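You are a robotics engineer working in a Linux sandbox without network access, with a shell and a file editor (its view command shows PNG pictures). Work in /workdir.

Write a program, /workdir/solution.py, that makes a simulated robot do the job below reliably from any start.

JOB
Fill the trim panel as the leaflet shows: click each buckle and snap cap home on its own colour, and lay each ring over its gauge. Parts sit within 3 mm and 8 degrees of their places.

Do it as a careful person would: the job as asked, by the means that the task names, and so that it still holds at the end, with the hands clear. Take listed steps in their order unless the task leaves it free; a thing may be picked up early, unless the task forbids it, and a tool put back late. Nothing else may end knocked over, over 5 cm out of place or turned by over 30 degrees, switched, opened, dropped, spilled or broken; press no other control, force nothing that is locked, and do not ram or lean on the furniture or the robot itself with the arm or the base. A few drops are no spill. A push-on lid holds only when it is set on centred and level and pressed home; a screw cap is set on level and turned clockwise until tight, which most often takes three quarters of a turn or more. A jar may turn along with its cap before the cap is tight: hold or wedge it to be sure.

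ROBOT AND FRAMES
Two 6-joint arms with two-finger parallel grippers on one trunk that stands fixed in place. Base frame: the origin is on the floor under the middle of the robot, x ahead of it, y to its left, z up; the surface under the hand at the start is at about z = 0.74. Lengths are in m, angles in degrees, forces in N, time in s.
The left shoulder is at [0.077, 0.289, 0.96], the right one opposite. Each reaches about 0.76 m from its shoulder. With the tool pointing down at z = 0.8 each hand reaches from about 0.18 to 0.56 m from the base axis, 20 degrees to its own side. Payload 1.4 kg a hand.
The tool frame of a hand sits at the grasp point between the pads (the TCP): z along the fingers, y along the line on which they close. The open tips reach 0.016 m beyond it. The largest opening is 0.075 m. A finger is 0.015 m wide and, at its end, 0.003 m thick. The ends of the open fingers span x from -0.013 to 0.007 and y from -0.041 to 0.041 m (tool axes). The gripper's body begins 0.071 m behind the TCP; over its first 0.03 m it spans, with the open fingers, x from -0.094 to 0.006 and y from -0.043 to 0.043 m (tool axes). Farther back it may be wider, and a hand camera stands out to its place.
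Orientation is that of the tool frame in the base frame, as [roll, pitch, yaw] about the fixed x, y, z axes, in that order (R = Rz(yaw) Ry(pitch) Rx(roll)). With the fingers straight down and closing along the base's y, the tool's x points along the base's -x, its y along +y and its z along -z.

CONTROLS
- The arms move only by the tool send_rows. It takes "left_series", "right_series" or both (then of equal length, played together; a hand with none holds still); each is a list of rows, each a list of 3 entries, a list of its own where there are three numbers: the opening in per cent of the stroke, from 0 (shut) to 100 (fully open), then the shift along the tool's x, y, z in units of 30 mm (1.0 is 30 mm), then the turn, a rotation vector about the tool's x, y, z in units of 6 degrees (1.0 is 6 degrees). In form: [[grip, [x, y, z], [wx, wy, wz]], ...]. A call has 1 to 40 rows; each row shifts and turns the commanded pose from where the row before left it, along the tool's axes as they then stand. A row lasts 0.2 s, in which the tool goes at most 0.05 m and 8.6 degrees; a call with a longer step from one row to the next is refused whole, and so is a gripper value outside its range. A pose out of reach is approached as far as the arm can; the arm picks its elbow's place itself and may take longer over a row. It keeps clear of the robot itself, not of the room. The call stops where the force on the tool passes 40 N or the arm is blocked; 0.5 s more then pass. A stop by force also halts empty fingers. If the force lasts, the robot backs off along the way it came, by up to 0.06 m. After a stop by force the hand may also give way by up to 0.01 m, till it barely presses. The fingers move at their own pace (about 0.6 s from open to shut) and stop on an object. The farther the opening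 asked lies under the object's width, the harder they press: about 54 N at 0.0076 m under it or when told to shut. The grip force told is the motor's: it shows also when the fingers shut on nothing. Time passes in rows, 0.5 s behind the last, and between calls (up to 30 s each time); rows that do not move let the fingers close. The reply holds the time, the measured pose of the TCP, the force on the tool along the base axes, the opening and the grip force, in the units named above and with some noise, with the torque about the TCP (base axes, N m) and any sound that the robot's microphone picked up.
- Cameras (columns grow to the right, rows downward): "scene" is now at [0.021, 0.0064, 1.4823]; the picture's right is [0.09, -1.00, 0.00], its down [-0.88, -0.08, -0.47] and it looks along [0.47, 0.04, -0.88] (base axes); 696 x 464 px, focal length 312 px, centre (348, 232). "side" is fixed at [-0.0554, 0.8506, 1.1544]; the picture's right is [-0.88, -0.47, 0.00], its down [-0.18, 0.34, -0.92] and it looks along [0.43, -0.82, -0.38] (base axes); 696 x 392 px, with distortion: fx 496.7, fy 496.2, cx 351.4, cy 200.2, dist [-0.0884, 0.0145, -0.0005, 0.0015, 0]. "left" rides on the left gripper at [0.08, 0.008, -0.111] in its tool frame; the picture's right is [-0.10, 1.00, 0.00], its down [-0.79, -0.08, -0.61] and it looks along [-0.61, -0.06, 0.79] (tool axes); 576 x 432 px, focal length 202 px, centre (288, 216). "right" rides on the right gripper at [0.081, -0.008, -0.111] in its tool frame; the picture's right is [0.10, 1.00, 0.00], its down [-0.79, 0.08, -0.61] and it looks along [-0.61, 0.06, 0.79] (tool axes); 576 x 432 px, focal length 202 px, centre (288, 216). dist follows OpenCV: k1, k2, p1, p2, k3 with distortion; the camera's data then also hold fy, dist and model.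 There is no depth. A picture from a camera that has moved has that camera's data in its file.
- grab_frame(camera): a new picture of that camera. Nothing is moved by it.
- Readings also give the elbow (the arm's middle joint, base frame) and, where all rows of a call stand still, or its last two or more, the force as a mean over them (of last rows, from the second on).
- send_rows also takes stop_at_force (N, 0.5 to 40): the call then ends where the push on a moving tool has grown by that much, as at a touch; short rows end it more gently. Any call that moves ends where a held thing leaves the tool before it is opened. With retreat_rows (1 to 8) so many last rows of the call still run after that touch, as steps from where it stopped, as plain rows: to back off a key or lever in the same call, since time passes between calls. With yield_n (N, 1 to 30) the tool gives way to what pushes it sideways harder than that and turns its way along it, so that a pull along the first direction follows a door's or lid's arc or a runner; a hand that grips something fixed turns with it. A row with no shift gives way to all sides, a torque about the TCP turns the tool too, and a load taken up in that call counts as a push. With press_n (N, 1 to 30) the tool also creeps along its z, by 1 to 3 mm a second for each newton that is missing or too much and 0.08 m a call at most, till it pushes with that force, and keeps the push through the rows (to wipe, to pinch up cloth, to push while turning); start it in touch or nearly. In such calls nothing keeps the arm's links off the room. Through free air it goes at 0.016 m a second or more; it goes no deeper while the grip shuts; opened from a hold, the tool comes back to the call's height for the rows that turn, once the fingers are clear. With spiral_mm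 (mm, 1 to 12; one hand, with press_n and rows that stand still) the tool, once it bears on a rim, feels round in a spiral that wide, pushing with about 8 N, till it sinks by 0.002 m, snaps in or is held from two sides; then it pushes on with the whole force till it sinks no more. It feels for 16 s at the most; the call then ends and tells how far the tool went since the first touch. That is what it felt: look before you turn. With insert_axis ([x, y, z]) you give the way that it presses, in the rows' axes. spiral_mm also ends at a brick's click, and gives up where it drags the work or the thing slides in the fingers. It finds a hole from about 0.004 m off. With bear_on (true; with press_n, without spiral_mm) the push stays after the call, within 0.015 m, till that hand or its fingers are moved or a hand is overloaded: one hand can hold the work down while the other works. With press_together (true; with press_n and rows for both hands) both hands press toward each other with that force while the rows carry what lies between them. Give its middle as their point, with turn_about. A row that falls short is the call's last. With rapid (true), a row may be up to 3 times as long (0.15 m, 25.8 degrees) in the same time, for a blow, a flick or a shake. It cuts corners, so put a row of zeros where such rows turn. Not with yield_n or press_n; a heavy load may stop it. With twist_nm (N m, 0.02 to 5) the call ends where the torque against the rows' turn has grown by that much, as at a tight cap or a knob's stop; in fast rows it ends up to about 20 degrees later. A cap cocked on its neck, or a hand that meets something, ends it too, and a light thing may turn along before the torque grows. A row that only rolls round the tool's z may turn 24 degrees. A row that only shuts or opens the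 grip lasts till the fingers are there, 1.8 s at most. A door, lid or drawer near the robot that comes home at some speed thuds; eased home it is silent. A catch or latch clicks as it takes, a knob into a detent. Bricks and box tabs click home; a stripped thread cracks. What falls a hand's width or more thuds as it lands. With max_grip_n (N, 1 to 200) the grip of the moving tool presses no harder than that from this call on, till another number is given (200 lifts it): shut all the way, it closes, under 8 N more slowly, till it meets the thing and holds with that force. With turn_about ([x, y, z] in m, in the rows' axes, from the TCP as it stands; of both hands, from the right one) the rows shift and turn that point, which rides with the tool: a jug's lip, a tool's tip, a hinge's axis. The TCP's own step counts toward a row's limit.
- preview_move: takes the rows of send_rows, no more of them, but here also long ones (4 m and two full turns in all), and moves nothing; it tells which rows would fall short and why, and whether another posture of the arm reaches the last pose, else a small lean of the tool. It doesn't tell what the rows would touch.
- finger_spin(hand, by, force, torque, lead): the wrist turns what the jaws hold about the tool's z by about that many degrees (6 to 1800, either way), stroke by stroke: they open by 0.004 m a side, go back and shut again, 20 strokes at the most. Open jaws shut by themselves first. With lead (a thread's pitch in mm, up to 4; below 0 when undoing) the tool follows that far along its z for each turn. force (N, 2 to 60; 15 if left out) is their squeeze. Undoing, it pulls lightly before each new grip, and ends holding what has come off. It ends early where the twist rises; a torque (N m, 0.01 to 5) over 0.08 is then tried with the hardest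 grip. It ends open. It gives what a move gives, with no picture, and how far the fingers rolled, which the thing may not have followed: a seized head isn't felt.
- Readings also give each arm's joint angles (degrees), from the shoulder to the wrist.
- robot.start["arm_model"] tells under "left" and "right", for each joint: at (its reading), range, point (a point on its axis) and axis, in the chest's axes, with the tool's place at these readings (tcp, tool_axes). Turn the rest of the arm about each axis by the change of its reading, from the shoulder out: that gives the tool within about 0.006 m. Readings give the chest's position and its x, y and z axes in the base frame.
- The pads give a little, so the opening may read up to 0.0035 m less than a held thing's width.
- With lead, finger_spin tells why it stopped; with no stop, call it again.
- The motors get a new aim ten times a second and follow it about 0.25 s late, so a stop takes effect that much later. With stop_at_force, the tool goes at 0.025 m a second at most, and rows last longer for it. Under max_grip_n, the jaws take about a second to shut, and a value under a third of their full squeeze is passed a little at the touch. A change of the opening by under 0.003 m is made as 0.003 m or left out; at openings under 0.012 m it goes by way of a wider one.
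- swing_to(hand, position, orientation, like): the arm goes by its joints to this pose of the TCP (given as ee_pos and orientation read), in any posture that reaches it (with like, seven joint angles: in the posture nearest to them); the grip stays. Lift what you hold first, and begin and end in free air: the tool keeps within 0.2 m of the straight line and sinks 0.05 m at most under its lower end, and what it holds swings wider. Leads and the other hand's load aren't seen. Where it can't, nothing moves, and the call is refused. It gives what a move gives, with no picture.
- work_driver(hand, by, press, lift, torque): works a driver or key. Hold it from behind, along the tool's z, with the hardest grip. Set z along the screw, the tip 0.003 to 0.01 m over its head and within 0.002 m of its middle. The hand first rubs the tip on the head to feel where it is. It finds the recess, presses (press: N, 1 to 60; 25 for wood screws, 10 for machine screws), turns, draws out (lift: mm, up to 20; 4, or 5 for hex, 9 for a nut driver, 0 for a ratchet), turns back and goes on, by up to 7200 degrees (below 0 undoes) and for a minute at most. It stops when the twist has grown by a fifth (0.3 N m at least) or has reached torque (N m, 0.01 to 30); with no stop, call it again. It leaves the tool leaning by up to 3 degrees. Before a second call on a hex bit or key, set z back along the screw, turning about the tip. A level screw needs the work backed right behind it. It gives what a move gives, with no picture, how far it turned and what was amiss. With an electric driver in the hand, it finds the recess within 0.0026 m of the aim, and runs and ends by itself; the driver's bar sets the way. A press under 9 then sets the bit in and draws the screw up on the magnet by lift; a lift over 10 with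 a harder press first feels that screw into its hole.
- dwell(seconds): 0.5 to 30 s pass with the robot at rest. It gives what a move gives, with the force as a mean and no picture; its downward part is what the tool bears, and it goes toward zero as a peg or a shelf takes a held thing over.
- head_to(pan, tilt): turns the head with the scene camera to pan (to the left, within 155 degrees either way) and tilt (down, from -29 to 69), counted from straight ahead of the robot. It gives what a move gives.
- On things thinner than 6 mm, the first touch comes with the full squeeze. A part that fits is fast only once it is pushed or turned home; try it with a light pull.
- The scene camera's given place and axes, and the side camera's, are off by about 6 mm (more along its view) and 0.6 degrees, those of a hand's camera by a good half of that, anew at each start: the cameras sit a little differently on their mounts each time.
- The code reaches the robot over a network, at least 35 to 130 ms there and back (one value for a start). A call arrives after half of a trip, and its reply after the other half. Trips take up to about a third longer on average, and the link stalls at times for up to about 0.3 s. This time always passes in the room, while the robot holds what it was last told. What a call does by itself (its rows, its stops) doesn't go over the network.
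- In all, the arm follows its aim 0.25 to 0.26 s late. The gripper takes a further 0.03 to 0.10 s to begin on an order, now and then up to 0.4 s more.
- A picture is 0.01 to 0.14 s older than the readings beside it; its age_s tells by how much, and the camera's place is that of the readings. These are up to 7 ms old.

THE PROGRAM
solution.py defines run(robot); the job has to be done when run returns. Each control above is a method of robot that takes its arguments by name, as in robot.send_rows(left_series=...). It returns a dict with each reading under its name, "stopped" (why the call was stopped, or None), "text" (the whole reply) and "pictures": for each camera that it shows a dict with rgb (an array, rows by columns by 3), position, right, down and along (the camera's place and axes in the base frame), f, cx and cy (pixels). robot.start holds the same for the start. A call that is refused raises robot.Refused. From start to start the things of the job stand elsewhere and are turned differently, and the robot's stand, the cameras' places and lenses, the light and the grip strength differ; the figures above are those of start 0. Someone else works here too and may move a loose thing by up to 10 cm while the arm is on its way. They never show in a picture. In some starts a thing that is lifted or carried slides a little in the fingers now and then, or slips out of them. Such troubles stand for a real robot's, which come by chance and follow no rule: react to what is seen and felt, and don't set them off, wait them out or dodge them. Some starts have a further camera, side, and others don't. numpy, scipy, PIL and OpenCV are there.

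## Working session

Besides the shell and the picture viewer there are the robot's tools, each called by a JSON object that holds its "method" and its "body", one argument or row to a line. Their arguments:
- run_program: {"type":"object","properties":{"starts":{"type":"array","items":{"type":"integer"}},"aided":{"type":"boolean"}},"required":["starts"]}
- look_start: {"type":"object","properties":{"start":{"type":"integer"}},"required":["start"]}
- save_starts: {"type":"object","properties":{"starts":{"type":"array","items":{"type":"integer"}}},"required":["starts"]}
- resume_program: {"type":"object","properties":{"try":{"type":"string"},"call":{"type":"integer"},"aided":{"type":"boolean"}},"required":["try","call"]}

Start 0 reads:
time_s: 0.0
left_ee_pos: [0.312, 0.1121, 0.9592]
left_orientation: [-179.2, -0.2, 179.2]
left_wrist_force: [-0.9, 0.0, -0.3]
left_wrist_torque: [0.0, 0.01, -0.01]
left_width: 0.075
left_gripper_force: 0.1
left_joint angles: [32.1, 17.2, 0.0, 89.6, 73.1, 89.2, 31.4]
left_elbow: [0.1429, 0.248, 1.2121]
right_ee_pos: [0.3083, -0.1208, 0.959]
right_orientation: [179.4, -0.3, -179.2]
right_wrist_force: [-1.2, -0.2, -0.5]
right_wrist_torque: [0.0, 0.03, -0.01]
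right_width: 0.075
right_gripper_force: 0.1
right_joint angles: [31.3, 15.7, 0.0, 91.5, 72.7, 89.4, 30.5]
right_elbow: [0.1379, -0.253, 1.2139]
chest position: [0.0001, -0.0001, 0.96]
chest axes: [[1.0, -0.0004, 0.0], [0.0004, 1.0, 0.0], [0.0, 0.0, 1.0]]
head pan, tilt: [5.4, 61.8]
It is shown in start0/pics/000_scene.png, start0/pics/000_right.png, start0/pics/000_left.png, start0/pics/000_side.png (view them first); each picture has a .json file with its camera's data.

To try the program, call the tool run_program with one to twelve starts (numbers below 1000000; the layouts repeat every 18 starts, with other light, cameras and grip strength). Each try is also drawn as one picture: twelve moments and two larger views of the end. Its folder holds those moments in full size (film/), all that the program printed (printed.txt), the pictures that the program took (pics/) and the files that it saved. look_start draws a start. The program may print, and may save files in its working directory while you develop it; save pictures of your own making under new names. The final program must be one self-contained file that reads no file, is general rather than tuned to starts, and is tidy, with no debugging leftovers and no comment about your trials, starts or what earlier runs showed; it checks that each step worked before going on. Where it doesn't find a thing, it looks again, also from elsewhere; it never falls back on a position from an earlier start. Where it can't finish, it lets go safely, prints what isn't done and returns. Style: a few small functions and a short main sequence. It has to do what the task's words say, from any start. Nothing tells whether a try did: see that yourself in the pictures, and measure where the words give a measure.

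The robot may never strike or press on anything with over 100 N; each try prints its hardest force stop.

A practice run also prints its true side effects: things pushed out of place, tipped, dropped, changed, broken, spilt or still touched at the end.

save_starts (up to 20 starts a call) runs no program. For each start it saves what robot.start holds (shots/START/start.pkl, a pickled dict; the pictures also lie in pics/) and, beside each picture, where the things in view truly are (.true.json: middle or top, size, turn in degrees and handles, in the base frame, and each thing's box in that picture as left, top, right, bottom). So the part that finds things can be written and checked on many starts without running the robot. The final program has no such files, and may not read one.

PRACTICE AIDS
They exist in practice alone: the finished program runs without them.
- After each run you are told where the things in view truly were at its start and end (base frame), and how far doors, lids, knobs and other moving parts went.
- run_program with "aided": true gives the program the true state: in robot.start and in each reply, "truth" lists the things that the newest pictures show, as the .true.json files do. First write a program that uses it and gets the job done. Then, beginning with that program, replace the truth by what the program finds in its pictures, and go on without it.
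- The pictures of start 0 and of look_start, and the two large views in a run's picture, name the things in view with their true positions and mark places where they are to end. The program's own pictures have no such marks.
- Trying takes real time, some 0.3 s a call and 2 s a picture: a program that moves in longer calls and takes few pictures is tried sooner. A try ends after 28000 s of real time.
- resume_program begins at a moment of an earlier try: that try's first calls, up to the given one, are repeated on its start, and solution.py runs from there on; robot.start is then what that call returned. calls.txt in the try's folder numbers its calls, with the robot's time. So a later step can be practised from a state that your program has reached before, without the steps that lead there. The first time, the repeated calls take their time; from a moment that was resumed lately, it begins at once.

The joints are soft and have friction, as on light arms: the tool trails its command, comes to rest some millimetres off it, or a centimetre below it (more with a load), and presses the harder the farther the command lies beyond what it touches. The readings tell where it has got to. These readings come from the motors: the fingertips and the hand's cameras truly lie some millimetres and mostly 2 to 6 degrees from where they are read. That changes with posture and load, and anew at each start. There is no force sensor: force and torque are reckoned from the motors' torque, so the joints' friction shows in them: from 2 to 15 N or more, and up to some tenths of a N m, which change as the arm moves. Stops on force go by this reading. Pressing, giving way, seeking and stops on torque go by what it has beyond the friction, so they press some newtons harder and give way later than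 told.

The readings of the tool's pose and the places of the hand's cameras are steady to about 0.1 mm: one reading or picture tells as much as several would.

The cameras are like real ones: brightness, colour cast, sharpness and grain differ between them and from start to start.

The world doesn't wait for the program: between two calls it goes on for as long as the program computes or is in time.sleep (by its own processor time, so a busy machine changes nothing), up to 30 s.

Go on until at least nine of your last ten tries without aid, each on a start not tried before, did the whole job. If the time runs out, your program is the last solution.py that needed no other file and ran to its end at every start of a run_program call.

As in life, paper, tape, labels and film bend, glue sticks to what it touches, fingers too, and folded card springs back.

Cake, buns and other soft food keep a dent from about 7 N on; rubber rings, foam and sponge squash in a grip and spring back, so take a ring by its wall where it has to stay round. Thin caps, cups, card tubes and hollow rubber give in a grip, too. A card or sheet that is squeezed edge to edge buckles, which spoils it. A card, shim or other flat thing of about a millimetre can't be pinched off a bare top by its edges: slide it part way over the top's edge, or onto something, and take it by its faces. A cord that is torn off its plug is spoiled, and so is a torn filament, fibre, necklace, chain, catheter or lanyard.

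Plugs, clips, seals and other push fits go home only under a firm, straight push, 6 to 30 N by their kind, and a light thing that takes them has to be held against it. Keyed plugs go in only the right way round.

```bash
cd /workdir; ls -laR . | head -50; cat start0/pics/*.json; nproc; free -g; python3 -c "import cv2, scipy, numpy; print(cv2.__version__, scipy.__version__, numpy.__version__)"
```

```text
.:
total 16
drwxr-xr-x  4 agent agent 4096 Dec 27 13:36 .
drwxr-xr-x 22 root  root  4096 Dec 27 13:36 ..
drwxr-xr-x  2 agent agent 4096 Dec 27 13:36 pics
drwxr-xr-x  3 agent agent 4096 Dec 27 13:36 start0

./pics:
total 8
drwxr-xr-x 2 agent agent 4096 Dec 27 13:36 .
drwxr-xr-x 4 agent agent 4096 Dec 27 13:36 ..

./start0:
total 12
drwxr-xr-x 3 agent agent 4096 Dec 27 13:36 .
drwxr-xr-x 4 agent agent 4096 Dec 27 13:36 ..
drwxr-xr-x 2 agent agent 4096 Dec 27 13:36 pics

./start0/pics:
total 1612
drwxr-xr-x 2 agent agent   4096 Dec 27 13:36 .
drwxr-xr-x 3 agent agent   4096 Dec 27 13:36 ..
-rw-r--r-- 1 agent agent    199 Jan  1  1970 000_left.json
-rw-r--r-- 1 agent agent 352349 Jan  1  1970 000_left.png
-rw-r--r-- 1 agent agent    197 Jan  1  1970 000_right.json
-rw-r--r-- 1 agent agent 322928 Jan  1  1970 000_right.png
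-rw-r--r-- 1 agent agent    195 Jan  1  1970 000_scene.json
-rw-r--r-- 1 agent agent 477121 Jan  1  1970 000_scene.png
-rw-r--r-- 1 agent agent    277 Jan  1  1970 000_side.json
-rw-r--r-- 1 agent agent 463746 Jan  1  1970 000_side.png
{"position": [0.2323, 0.1221, 1.0705], "right": [0.1092, 0.994, -0.0141], "down": [0.7881, -0.0779, 0.6107], "along": [0.6059, -0.0778, -0.7917], "f": 201.9, "cx": 288.0, "cy": 216.0, "age_s": 0.034}{"position": [0.2284, -0.1308, 1.071], "right": [-0.112, 0.9937, 0.0102], "down": [0.7881, 0.0826, 0.6098], "along": [0.6052, 0.0764, -0.7924], "f": 201.9, "cx": 288.0, "cy": 216.0, "age_s": 0.029}{"position": [0.021, 0.0064, 1.4823], "right": [0.0945, -0.9955, 0.0], "down": [-0.8776, -0.0833, -0.4721], "along": [0.47, 0.0446, -0.8815], "f": 311.8, "cx": 348.0, "cy": 232.0, "age_s": 0.034}{"position": [-0.0554, 0.8506, 1.1544], "right": [-0.8825, -0.4704, 0.0], "down": [-0.1791, 0.336, -0.9247], "along": [0.4349, -0.816, -0.3808], "f": 496.7, "cx": 351.4, "cy": 200.2, "fy": 496.2, "dist": [-0.0884, 0.0145, -0.0005, 0.0015, 0], "model": "radial", "age_s": 0.016}2
               total        used        free      shared  buff/cache   available
Mem:               3           0           3           0           0           3
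Swap:              0           0           0
4.12.0 1.16.1 2.3.5
```

View /workdir/start0/pics/000_scene.png

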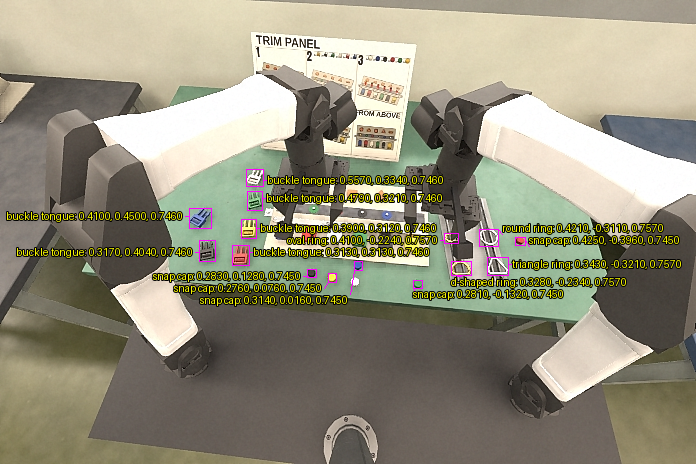

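View /workdir/start0/pics/000_right.png

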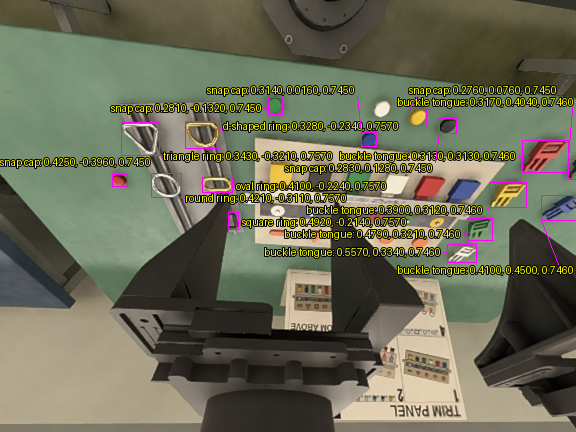

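View /workdir/start0/pics/000_left.png

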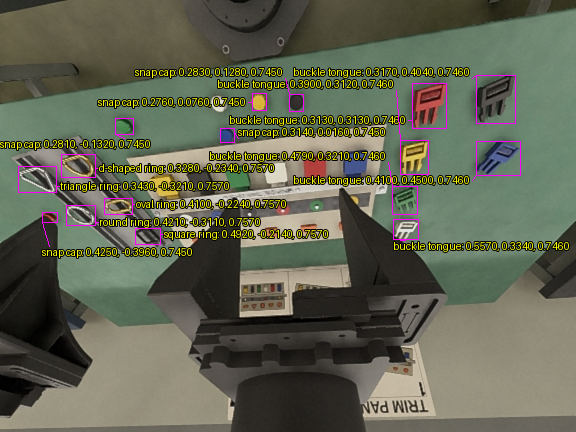

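View /workdir/start0/pics/000_side.png

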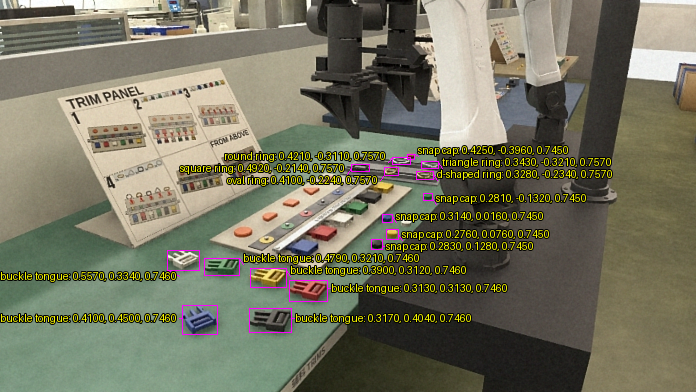

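{"method": "save_starts", "body": {
  "starts": [0,1,2,3,4,5,6,7,8,9,10,11,12,13,14,15,16,17]
}}

```text
shots/0: start.pkl, pics/000_scene.true.json, pics/000_right.true.json, pics/000_left.true.json, pics/000_side.true.json
shots/1: start.pkl, pics/000_scene.true.json, pics/000_right.true.json, pics/000_left.true.json, pics/000_side.true.json
shots/2: start.pkl, pics/000_scene.true.json, pics/000_right.true.json, pics/000_left.true.json, pics/000_side.true.json
shots/3: start.pkl, pics/000_scene.true.json, pics/000_right.true.json, pics/000_left.true.json, pics/000_side.true.json
shots/4: start.pkl, pics/000_scene.true.json, pics/000_right.true.json, pics/000_left.true.json, pics/000_side.true.json
shots/5: start.pkl, pics/000_scene.true.json, pics/000_right.true.json, pics/000_left.true.json, pics/000_side.true.json
shots/6: start.pkl, pics/000_scene.true.json, pics/000_right.true.json, pics/000_left.true.json, pics/000_side.true.json
shots/7: start.pkl, pics/000_scene.true.json, pics/000_right.true.json, pics/000_left.true.json, pics/000_side.true.json
shots/8: start.pkl, pics/000_scene.true.json, pics/000_right.true.json, pics/000_left.true.json, pics/000_side.true.json
shots/9: start.pkl, pics/000_scene.true.json, pics/000_right.true.json, pics/000_left.true.json, pics/000_side.true.json
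shots/10: start.pkl, pics/000_scene.true.json, pics/000_right.true.json, pics/000_left.true.json, pics/000_side.true.json
shots/11: start.pkl, pics/000_scene.true.json, pics/000_right.true.json, pics/000_left.true.json, pics/000_side.true.json
shots/12: start.pkl, pics/000_scene.true.json, pics/000_right.true.json, pics/000_left.true.json, pics/000_side.true.json
shots/13: start.pkl, pics/000_scene.true.json, pics/000_right.true.json, pics/000_left.true.json, pics/000_side.true.json
shots/14: start.pkl, pics/000_scene.true.json, pics/000_right.true.json, pics/000_left.true.json, pics/000_side.true.json
shots/15: start.pkl, pics/000_scene.true.json, pics/000_right.true.json, pics/000_left.true.json, pics/000_side.true.json
shots/16: start.pkl, pics/000_scene.true.json, pics/000_right.true.json, pics/000_left.true.json, pics/000_side.true.json
shots/17: start.pkl, pics/000_scene.true.json, pics/000_right.true.json, pics/000_left.true.json, pics/000_side.true.json
```

{"method": "look_start", "body": {
  "start": 1
}}

```text
time_s: 0.0
left_ee_pos: [0.2701, 0.4482, 0.9965]
left_orientation: [179.9, -0.8, -179.4]
left_wrist_force: [0.3, 0.4, 0.8]
left_wrist_torque: [0.0, -0.02, 0.04]
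left_width: 0.075
left_gripper_force: 0.1
left_joint angles: [-30.2, 5.4, 0.0, 95.3, 80.0, 90.5, -29.5]
left_elbow: [0.0989, 0.323, 1.223]
right_ee_pos: [0.3445, -0.1909, 0.9586]
right_orientation: [179.3, 0.1, -179.5]
right_wrist_force: [0.7, 0.0, -0.8]
right_wrist_torque: [0.05, -0.02, 0.02]
right_width: 0.075
right_gripper_force: 0.0
right_joint angles: [18.1, 16.1, 0.0, 91.0, 72.6, 89.3, 17.6]
right_elbow: [0.1479, -0.2711, 1.2141]
chest position: [-0.0, 0.0, 0.9601]
chest axes: [[1.0, -0.0004, 0.0], [0.0004, 1.0, 0.0], [0.0, 0.0, 1.0]]
head pan, tilt: [-4.1, 57.4]
pictures: runs/002_start1/pics/000_scene.png, runs/002_start1/pics/000_right.png, runs/002_start1/pics/000_left.png, runs/002_start1/pics/000_side.png
```

```bash
cd /workdir; ls shots/0 shots/0/pics; cat shots/0/pics/000_scene.true.json; echo; python3 -c "
import pickle
s=pickle.load(open('shots/0/start.pkl','rb'))
for k,v in s.items():
    if k=='pictures':
        for c,p in v.items(): print(c,{a:(b if a!='rgb' else b.shape) for a,b in p.items()})
    else: print(k,v)
"
```

```text
shots/0:
pics
start.pkl

shots/0/pics:
000_left.json
000_left.png
000_left.true.json
000_right.json
000_right.png
000_right.true.json
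000_scene.json
000_scene.png
000_scene.true.json
000_side.json
000_side.png
000_side.true.json
{"time_s": 0.0, "things": [{"name": "round ring", "centre": [0.421, -0.311, 0.757], "size": [0.05, 0.05, 0.008], "yaw": -83.0, "tilt": 0, "foot_top_z": [0.753, 0.761], "box": [479, 229, 498, 246]}, {"name": "d-shaped ring", "centre": [0.328, -0.234, 0.757], "size": [0.051, 0.04, 0.008], "yaw": -83.0, "tilt": 0, "foot_top_z": [0.753, 0.761], "box": [451, 261, 471, 275]}, {"name": "square ring", "centre": [0.492, -0.214, 0.757], "size": [0.044, 0.044, 0.008], "yaw": -83.0, "tilt": 0, "foot_top_z": [0.753, 0.761]}, {"name": "triangle ring", "centre": [0.343, -0.321, 0.757], "size": [0.054, 0.05, 0.008], "yaw": -83.0, "tilt": 0, "foot_top_z": [0.753, 0.761], "box": [487, 257, 508, 275]}, {"name": "oval ring", "centre": [0.41, -0.224, 0.757], "size": [0.055, 0.031, 0.008], "yaw": -83.0, "tilt": 0, "foot_top_z": [0.753, 0.761], "box": [444, 233, 458, 243]}, {"name": "buckle tongue", "centre": [0.41, 0.45, 0.746], "size": [0.036, 0.012, 0.051], "yaw": -113.0, "tilt": 90, "foot_top_z": [0.74, 0.752], "box": [189, 208, 211, 228]}, {"name": "buckle tongue", "centre": [0.313, 0.313, 0.746], "size": [0.036, 0.012, 0.051], "yaw": -83.0, "tilt": 90, "foot_top_z": [0.74, 0.752], "box": [232, 245, 249, 265]}, {"name": "buckle tongue", "centre": [0.557, 0.334, 0.746], "size": [0.036, 0.012, 0.051], "yaw": -100.0, "tilt": 90, "foot_top_z": [0.74, 0.752], "box": [246, 169, 263, 186]}, {"name": "buckle tongue", "centre": [0.479, 0.321, 0.746], "size": [0.036, 0.012, 0.051], "yaw": -66.0, "tilt": 90, "foot_top_z": [0.74, 0.752], "box": [247, 191, 262, 210]}, {"name": "buckle tongue", "centre": [0.317, 0.404, 0.746], "size": [0.036, 0.012, 0.051], "yaw": -71.0, "tilt": 90, "foot_top_z": [0.74, 0.752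], "box": [199, 240, 215, 261]}, {"name": "buckle tongue", "centre": [0.39, 0.312, 0.746], "size": [0.036, 0.012, 0.051], "yaw": -82.0, "tilt": 90, "foot_top_z": [0.74, 0.752], "box": [241, 219, 256, 238]}, {"name": "snap cap", "centre": [0.276, 0.076, 0.745], "size": [0.02, 0.02, 0.01], "yaw": -66.0, "tilt": 0, "foot_top_z": [0.74, 0.75], "box": [328, 273, 336, 282]}, {"name": "snap cap", "centre": [0.281, -0.132, 0.745], "size": [0.02, 0.02, 0.01], "yaw": 90.0, "tilt": 0, "foot_top_z": [0.74, 0.75], "box": [413, 280, 422, 288]}, {"name": "snap cap", "centre": [0.425, -0.396, 0.745], "size": [0.02, 0.02, 0.01], "yaw": 27.0, "tilt": 0, "foot_top_z": [0.74, 0.75], "box": [515, 237, 525, 245]}, {"name": "snap cap", "centre": [0.283, 0.128, 0.745], "size": [0.02, 0.02, 0.01], "yaw": 146.0, "tilt": 0, "foot_top_z": [0.74, 0.75], "box": [307, 269, 316, 277]}, {"name": "snap cap", "centre": [0.314, 0.016, 0.745], "size": [0.02, 0.02, 0.01], "yaw": 164.0, "tilt": 0, "foot_top_z": [0.74, 0.75], "box": [354, 261, 362, 270]}]}
stopped None
text time_s: 0.0
left_ee_pos: [0.312, 0.1121, 0.9592]
left_orientation: [-179.2, -0.2, 179.2]
left_wrist_force: [-0.9, 0.0, -0.3]
left_wrist_torque: [0.0, 0.01, -0.01]
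left_width: 0.075
left_gripper_force: 0.1
left_joint angles: [32.1, 17.2, 0.0, 89.6, 73.1, 89.2, 31.4]
left_elbow: [0.1429, 0.248, 1.2121]
right_ee_pos: [0.3083, -0.1208, 0.959]
right_orientation: [179.4, -0.3, -179.2]
right_wrist_force: [-1.2, -0.2, -0.5]
right_wrist_torque: [0.0, 0.03, -0.01]
right_width: 0.075
right_gripper_force: 0.1
right_joint angles: [31.3, 15.7, 0.0, 91.5, 72.7, 89.4, 30.5]
right_elbow: [0.1379, -0.253, 1.2139]
chest position: [0.0001, -0.0001, 0.96]
chest axes: [[1.0, -0.0004, 0.0], [0.0004, 1.0, 0.0], [0.0, 0.0, 1.0]]
head pan, tilt: [5.4, 61.8]
time_s 0.0
left_ee_pos [0.312, 0.1121, 0.9592]
left_orientation [-179.2, -0.2, 179.2]
left_wrist_force [-0.9, 0.0, -0.3]
left_wrist_torque [0.0, 0.01, -0.01]
left_width 0.075
left_gripper_force 0.1
left_joint angles [32.1, 17.2, 0.0, 89.6, 73.1, 89.2, 31.4]
left_elbow [0.1429, 0.248, 1.2121]
right_ee_pos [0.3083, -0.1208, 0.959]
right_orientation [179.4, -0.3, -179.2]
right_wrist_force [-1.2, -0.2, -0.5]
right_wrist_torque [0.0, 0.03, -0.01]
right_width 0.075
right_gripper_force 0.1
right_joint angles [31.3, 15.7, 0.0, 91.5, 72.7, 89.4, 30.5]
right_elbow [0.1379, -0.253, 1.2139]
chest position [0.0001, -0.0001, 0.96]
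chest axes [[1.0, -0.0004, 0.0], [0.0004, 1.0, 0.0], [0.0, 0.0, 1.0]]
head pan, tilt [5.4, 61.8]
scene {'position': array([0.021 , 0.0064, 1.4823]), 'right': array([ 0.0945, -0.9955,  0.    ]), 'down': array([-0.8776, -0.0833, -0.4721]), 'along': array([ 0.47  ,  0.0446, -0.8815]), 'f': 311.8, 'cx': 348.0, 'cy': 232.0, 'age_s': 0.034, 'rgb': (464, 696, 3)}
right {'position': array([ 0.2284, -0.1308,  1.071 ]), 'right': array([-0.112 ,  0.9937,  0.0102]), 'down': array([0.7881, 0.0826, 0.6098]), 'along': array([ 0.6052,  0.0764, -0.7924]), 'f': 201.9, 'cx': 288.0, 'cy': 216.0, 'age_s': 0.029, 'rgb': (432, 576, 3)}
left {'position': array([0.2323, 0.1221, 1.0705]), 'right': array([ 0.1092,  0.994 , -0.0141]), 'down': array([ 0.7881, -0.0779,  0.6107]), 'along': array([ 0.6059, -0.0778, -0.7917]), 'f': 201.9, 'cx': 288.0, 'cy': 216.0, 'age_s': 0.034, 'rgb': (432, 576, 3)}
side {'position': array([-0.0554,  0.8506,  1.1544]), 'right': array([-0.8825, -0.4704,  0.    ]), 'down': array([-0.1791,  0.336 , -0.9247]), 'along': array([ 0.4349, -0.816 , -0.3808]), 'f': 496.7, 'cx': 351.4, 'cy': 200.2, 'fy': 496.2, 'dist': array([-0.0884,  0.0145, -0.0005,  0.0015,  0.    ]), 'model': 'radial', 'age_s': 0.016, 'rgb': (392, 696, 3)}
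arm_model {'left': {'at': [32.09, 17.16, 0.0, 89.56, 73.07, 89.23, 31.36], 'range': [[-148.0, 173.0], [-88.0, 118.0], [0.0, 0.0], [2.0, 175.0], [-88.0, 88.0], [2.0, 178.0], [-118.0, 118.0]], 'point': [[0.06, 0.3, -0.0409], [0.0769, 0.2894, 0.0], [0.0769, 0.2894, 0.0], [0.1429, 0.248, 0.2523], [0.3563, 0.1141, 0.2392], [0.39, 0.093, 0.1654], [0.3564, 0.1135, 0.1299]], 'axis': [[0.0, 0.0, -1.0], [0.5313, 0.8472, 0.0], [0.0, 0.0, 0.0], [0.5313, 0.8472, 0.0], [0.5313, 0.8472, 0.0], [0.8472, -0.5313, 0.0037], [0.004, 0.0134, 0.9999]], 'slides': [False, False, False, False, False, False, False], 'tcp': [0.3119, 0.1123, -0.0009], 'tool_axes': [[-0.9999, 0.0128, 0.0038], [0.0128, 0.9998, -0.0134], [-0.004, -0.0134, -0.9999]]}, 'right': {'at': [31.28, 15.69, 0.0, 91.5, 72.73, 89.36, 30.5], 'range': [[-148.0, 173.0], [-88.0, 118.0], [0.0, 0.0], [2.0, 175.0], [-88.0, 88.0], [2.0, 178.0], [-118.0, 118.0]], 'point': [[0.06, -0.3, -0.0409], [0.0771, -0.2896, 0.0], [0.0771, -0.2896, 0.0], [0.1381, -0.2525, 0.2542], [0.3533, -0.1218, 0.2391], [0.3872, -0.1013, 0.1651], [0.3532, -0.1214, 0.1298]], 'axis': [[0.0, 0.0, 1.0], [-0.5192, 0.8547, 0.0], [0.0, 0.0, 0.0], [-0.5192, 0.8547, 0.0], [-0.5192, 0.8547, 0.0], [-0.8547, -0.5192, -0.0014], [-0.0046, 0.0103, -0.9999]], 'slides': [False, False, False, False, False, False, False], 'tcp': [0.3086, -0.1207, -0.001], 'tool_axes': [[-0.9999, -0.0136, 0.0045], [-0.0136, 0.9999, 0.0104], [-0.0046, 0.0103, -0.9999]]}}
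```

View /workdir/runs/002_start1/pics/000_scene.png

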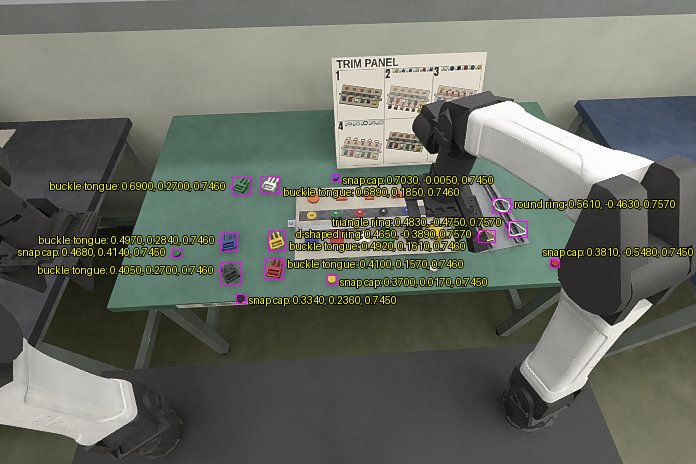

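View /workdir/runs/002_start1/pics/000_side.png

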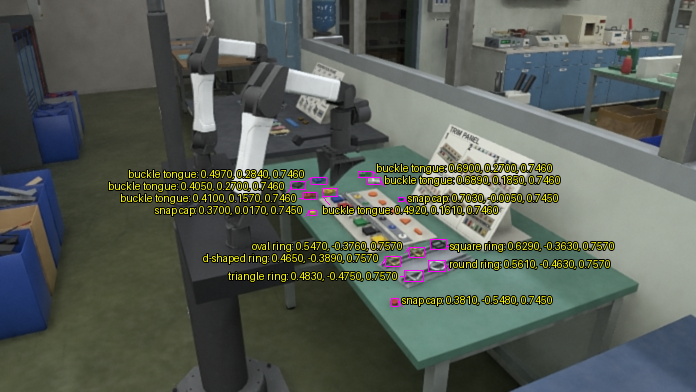

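```bash
cd /workdir; mkdir -p v; python3 -c "
import cv2,numpy as np
for k in range(3):
    ims=[cv2.imread(f'shots/{i}/pics/000_scene.png')[20:340,60:640] for i in range(6*k,6*k+6)]
    m=np.vstack([np.hstack(ims[j:j+2]) for j in (0,2,4)])
    cv2.imwrite(f'v/m{k}.png',cv2.resize(m,None,fx=1.4,fy=1.4,interpolation=cv2.INTER_CUBIC))
im=cv2.imread('shots/0/pics/000_side.png')[50:360,40:460]
cv2.imwrite('v/a.png',cv2.resize(im,None,fx=3.5,fy=3.5,interpolation=cv2.INTER_CUBIC))
"
python3 -c "
import json,glob
for i in range(18):
    d={}
    for f in glob.glob(f'shots/{i}/pics/*.true.json'):
        for t in json.load(open(f))['things']:
            d[(t['name'],tuple(t['centre']))]=t
    print(i, len(glob.glob(f'shots/{i}/pics/*.true.json')))
    for k in sorted(d): print('   ',k,d[k]['size'],d[k]['yaw'],d[k]['tilt'])
" | head -130
```

```text
0 4
    ('buckle tongue', (0.313, 0.313, 0.746)) [0.036, 0.012, 0.051] -83.0 90
    ('buckle tongue', (0.317, 0.404, 0.746)) [0.036, 0.012, 0.051] -71.0 90
    ('buckle tongue', (0.39, 0.312, 0.746)) [0.036, 0.012, 0.051] -82.0 90
    ('buckle tongue', (0.41, 0.45, 0.746)) [0.036, 0.012, 0.051] -113.0 90
    ('buckle tongue', (0.479, 0.321, 0.746)) [0.036, 0.012, 0.051] -66.0 90
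    ('buckle tongue', (0.557, 0.334, 0.746)) [0.036, 0.012, 0.051] -100.0 90
    ('d-shaped ring', (0.328, -0.234, 0.757)) [0.051, 0.04, 0.008] -83.0 0
    ('oval ring', (0.41, -0.224, 0.757)) [0.055, 0.031, 0.008] -83.0 0
    ('round ring', (0.421, -0.311, 0.757)) [0.05, 0.05, 0.008] -83.0 0
    ('snap cap', (0.276, 0.076, 0.745)) [0.02, 0.02, 0.01] -66.0 0
    ('snap cap', (0.281, -0.132, 0.745)) [0.02, 0.02, 0.01] 90.0 0
    ('snap cap', (0.283, 0.128, 0.745)) [0.02, 0.02, 0.01] 146.0 0
    ('snap cap', (0.314, 0.016, 0.745)) [0.02, 0.02, 0.01] 164.0 0
    ('snap cap', (0.425, -0.396, 0.745)) [0.02, 0.02, 0.01] 27.0 0
    ('square ring', (0.492, -0.214, 0.757)) [0.044, 0.044, 0.008] -83.0 0
    ('triangle ring', (0.343, -0.321, 0.757)) [0.054, 0.05, 0.008] -83.0 0
1 4
    ('buckle tongue', (0.405, 0.27, 0.746)) [0.036, 0.012, 0.051] -57.0 90
    ('buckle tongue', (0.41, 0.157, 0.746)) [0.036, 0.012, 0.051] -104.0 90
    ('buckle tongue', (0.492, 0.161, 0.746)) [0.036, 0.012, 0.051] -70.0 90
    ('buckle tongue', (0.497, 0.284, 0.746)) [0.036, 0.012, 0.051] -79.0 90
    ('buckle tongue', (0.689, 0.185, 0.746)) [0.036, 0.012, 0.051] -113.0 90
    ('buckle tongue', (0.69, 0.27, 0.746)) [0.036, 0.012, 0.051] -117.0 90
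    ('d-shaped ring', (0.465, -0.389, 0.757)) [0.051, 0.04, 0.008] -81.0 0
    ('oval ring', (0.547, -0.376, 0.757)) [0.055, 0.031, 0.008] -81.0 0
    ('round ring', (0.561, -0.463, 0.757)) [0.05, 0.05, 0.008] -81.0 0
    ('snap cap', (0.334, 0.236, 0.745)) [0.02, 0.02, 0.01] 174.0 0
    ('snap cap', (0.37, 0.017, 0.745)) [0.02, 0.02, 0.01] 36.0 0
    ('snap cap', (0.381, -0.548, 0.745)) [0.02, 0.02, 0.01] -143.0 0
    ('snap cap', (0.468, 0.414, 0.745)) [0.02, 0.02, 0.01] 123.0 0
    ('snap cap', (0.703, -0.005, 0.745)) [0.02, 0.02, 0.01] -117.0 0
    ('square ring', (0.629, -0.363, 0.757)) [0.044, 0.044, 0.008] -81.0 0
    ('triangle ring', (0.483, -0.475, 0.757)) [0.054, 0.05, 0.008] -81.0 0
2 4
    ('buckle tongue', (0.291, 0.222, 0.746)) [0.036, 0.012, 0.051] -104.0 90
    ('buckle tongue', (0.298, 0.288, 0.746)) [0.036, 0.012, 0.051] -67.0 90
    ('buckle tongue', (0.385, 0.238, 0.746)) [0.036, 0.012, 0.051] -96.0 90
    ('buckle tongue', (0.397, 0.302, 0.746)) [0.036, 0.012, 0.051] -109.0 90
    ('buckle tongue', (0.478, 0.258, 0.746)) [0.036, 0.012, 0.051] -86.0 90
    ('buckle tongue', (0.567, 0.214, 0.746)) [0.036, 0.012, 0.051] -85.0 90
    ('d-shaped ring', (0.397, -0.375, 0.757)) [0.051, 0.04, 0.008] -75.0 0
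    ('oval ring', (0.476, -0.353, 0.757)) [0.055, 0.031, 0.008] -75.0 0
    ('round ring', (0.499, -0.438, 0.757)) [0.05, 0.05, 0.008] -75.0 0
    ('snap cap', (0.27, 0.047, 0.745)) [0.02, 0.02, 0.01] -133.0 0
    ('snap cap', (0.275, 0.137, 0.745)) [0.02, 0.02, 0.01] -128.0 0
    ('snap cap', (0.276, -0.075, 0.745)) [0.02, 0.02, 0.01] 84.0 0
    ('snap cap', (0.278, -0.19, 0.745)) [0.02, 0.02, 0.01] -6.0 0
    ('snap cap', (0.491, 0.192, 0.745)) [0.02, 0.02, 0.01] -66.0 0
    ('square ring', (0.556, -0.331, 0.757)) [0.044, 0.044, 0.008] -75.0 0
    ('triangle ring', (0.423, -0.458, 0.757)) [0.054, 0.05, 0.008] -75.0 0
3 4
    ('buckle tongue', (0.343, 0.408, 0.746)) [0.036, 0.012, 0.051] -95.0 90
    ('buckle tongue', (0.375, 0.29, 0.746)) [0.036, 0.012, 0.051] -92.0 90
    ('buckle tongue', (0.442, 0.36, 0.746)) [0.036, 0.012, 0.051] -52.0 90
    ('buckle tongue', (0.455, 0.272, 0.746)) [0.036, 0.012, 0.051] -92.0 90
    ('buckle tongue', (0.556, 0.343, 0.746)) [0.036, 0.012, 0.051] -94.0 90
    ('buckle tongue', (0.566, 0.269, 0.746)) [0.036, 0.012, 0.051] -100.0 90
    ('d-shaped ring', (0.42, -0.319, 0.757)) [0.051, 0.04, 0.008] -92.0 0
    ('oval ring', (0.502, -0.322, 0.757)) [0.055, 0.031, 0.008] -92.0 0
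    ('round ring', (0.499, -0.41, 0.757)) [0.05, 0.05, 0.008] -92.0 0
    ('snap cap', (0.311, -0.088, 0.745)) [0.02, 0.02, 0.01] 24.0 0
    ('snap cap', (0.325, 0.029, 0.745)) [0.02, 0.02, 0.01] -31.0 0
    ('snap cap', (0.328, 0.211, 0.745)) [0.02, 0.02, 0.01] -46.0 0
    ('snap cap', (0.357, -0.262, 0.745)) [0.02, 0.02, 0.01] 11.0 0
    ('snap cap', (0.633, -0.218, 0.745)) [0.02, 0.02, 0.01] -22.0 0
    ('square ring', (0.585, -0.325, 0.757)) [0.044, 0.044, 0.008] -92.0 0
    ('triangle ring', (0.421, -0.407, 0.757)) [0.054, 0.05, 0.008] -92.0 0
4 4
    ('buckle tongue', (0.358, 0.316, 0.746)) [0.036, 0.012, 0.051] -91.0 90
    ('buckle tongue', (0.359, 0.435, 0.746)) [0.036, 0.012, 0.051] -72.0 90
    ('buckle tongue', (0.457, 0.417, 0.746)) [0.036, 0.012, 0.051] -76.0 90
    ('buckle tongue', (0.522, 0.336, 0.746)) [0.036, 0.012, 0.051] -93.0 90
    ('buckle tongue', (0.541, 0.453, 0.746)) [0.036, 0.012, 0.051] -108.0 90
    ('buckle tongue', (0.608, 0.351, 0.746)) [0.036, 0.012, 0.051] -103.0 90
    ('d-shaped ring', (0.386, -0.254, 0.757)) [0.051, 0.04, 0.008] -78.0 0
    ('oval ring', (0.467, -0.238, 0.757)) [0.055, 0.031, 0.008] -78.0 0
    ('round ring', (0.485, -0.324, 0.757)) [0.05, 0.05, 0.008] -78.0 0
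    ('snap cap', (0.307, -0.166, 0.745)) [0.02, 0.02, 0.01] 148.0 0
    ('snap cap', (0.323, 0.263, 0.745)) [0.02, 0.02, 0.01] -6.0 0
    ('snap cap', (0.328, 0.162, 0.745)) [0.02, 0.02, 0.01] 150.0 0
    ('snap cap', (0.337, 0.074, 0.745)) [0.02, 0.02, 0.01] 158.0 0
    ('snap cap', (0.448, 0.306, 0.745)) [0.02, 0.02, 0.01] 74.0 0
    ('square ring', (0.549, -0.221, 0.757)) [0.044, 0.044, 0.008] -78.0 0
    ('triangle ring', (0.408, -0.34, 0.757)) [0.054, 0.05, 0.008] -78.0 0
5 4
    ('buckle tongue', (0.395, 0.234, 0.746)) [0.036, 0.012, 0.051] -94.0 90
    ('buckle tongue', (0.407, 0.366, 0.746)) [0.036, 0.012, 0.051] -97.0 90
    ('buckle tongue', (0.488, 0.306, 0.746)) [0.036, 0.012, 0.051] -83.0 90
    ('buckle tongue', (0.504, 0.227, 0.746)) [0.036, 0.012, 0.051] -94.0 90
    ('buckle tongue', (0.562, 0.347, 0.746)) [0.036, 0.012, 0.051] -83.0 90
    ('buckle tongue', (0.598, 0.221, 0.746)) [0.036, 0.012, 0.051] -117.0 90
    ('d-shaped ring', (0.483, -0.388, 0.757)) [0.051, 0.04, 0.008] -84.0 0
    ('oval ring', (0.565, -0.379, 0.757)) [0.055, 0.031, 0.008] -84.0 0
    ('round ring', (0.574, -0.466, 0.757)) [0.05, 0.05, 0.008] -84.0 0
    ('snap cap', (0.365, 0.148, 0.745)) [0.02, 0.02, 0.01] 178.0 0
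    ('snap cap', (0.366, 0.111, 0.745)) [0.02, 0.02, 0.01] 88.0 0
    ('snap cap', (0.396, -0.176, 0.745)) [0.02, 0.02, 0.01] -96.0 0
    ('snap cap', (0.422, 0.292, 0.745)) [0.02, 0.02, 0.01] -53.0 0
    ('snap cap', (0.705, -0.267, 0.745)) [0.02, 0.02, 0.01] -97.0 0
    ('square ring', (0.647, -0.37, 0.757)) [0.044, 0.044, 0.008] -84.0 0
    ('triangle ring', (0.496, -0.475, 0.757)) [0.054, 0.05, 0.008] -84.0 0
6 4
    ('buckle tongue', (0.429, 0.223, 0.746)) [0.036, 0.012, 0.051] -90.0 90
    ('buckle tongue', (0.465, 0.282, 0.746)) [0.036, 0.012, 0.051] -93.0 90
    ('buckle tongue', (0.547, 0.25, 0.746)) [0.036, 0.012, 0.051] -87.0 90
    ('buckle tongue', (0.547, 0.31, 0.746)) [0.036, 0.012, 0.051] -87.0 90
    ('buckle tongue', (0.676, 0.352, 0.746)) [0.036, 0.012, 0.051] -120.0 90
    ('buckle tongue', (0.677, 0.219, 0.746)) [0.036, 0.012, 0.051] -62.0 90
    ('d-shaped ring', (0.471, -0.315, 0.757)) [0.051, 0.04, 0.008] -101.0 0
    ('oval ring', (0.552, -0.33, 0.757)) [0.055, 0.031, 0.008] -101.0 0
    ('round ring', (0.536, -0.417, 0.757)) [0.05, 0.05, 0.008] -101.0 0
    ('snap cap', (0.404, -0.182, 0.745)) [0.02, 0.02, 0.01] -70.0 0
    ('snap cap', (0.432, 0.088, 0.745)) [0.02, 0.02, 0.01] 56.0 0
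    ('snap cap', (0.439, 0.039, 0.745)) [0.02, 0.02, 0.01] -40.0 0
    ('snap cap', (0.445, -0.066, 0.745)) [0.02, 0.02, 0.01] 127.0 0
    ('snap cap', (0.457, -0.149, 0.745)) [0.02, 0.02, 0.01] 93.0 0
    ('square ring', (0.634, -0.346, 0.757)) [0.044, 0.044, 0.008] -101.0 0
    ('triangle ring', (0.459, -0.402, 0.757)) [0.054, 0.05, 0.008] -101.0 0
7 4
    ('buckle tongue', (0.336, 0.443, 0.746)) [0.036, 0.012, 0.051] -65.0 90
    ('buckle tongue', (0.377, 0.337, 0.746)) [0.036, 0.012, 0.051] -95.0 90
    ('buckle tongue', (0.441, 0.422, 0.746)) [0.036, 0.012, 0.051] -87.0 90
    ('buckle tongue', (0.48, 0.319, 0.746)) [0.036, 0.012, 0.051] -93.0 90
    ('buckle tongue', (0.517, 0.45, 0.746)) [0.036, 0.012, 0.051] -87.0 90
    ('buckle tongue', (0.562, 0.351, 0.746)) [0.036, 0.012, 0.051] -72.0 90
    ('d-shaped ring', (0.343, -0.278, 0.757)) [0.051, 0.04, 0.008] -79.0 0
    ('oval ring', (0.424, -0.263, 0.757)) [0.055, 0.031, 0.008] -79.0 0
    ('round ring', (0.44, -0.349, 0.757)) [0.05, 0.05, 0.008] -79.0 0
    ('snap cap', (0.309, -0.105, 0.745)) [0.02, 0.02, 0.01] -171.0 0Exception ignored on flushing sys.stdout:
BrokenPipeError: [Errno 32] Broken pipe
```

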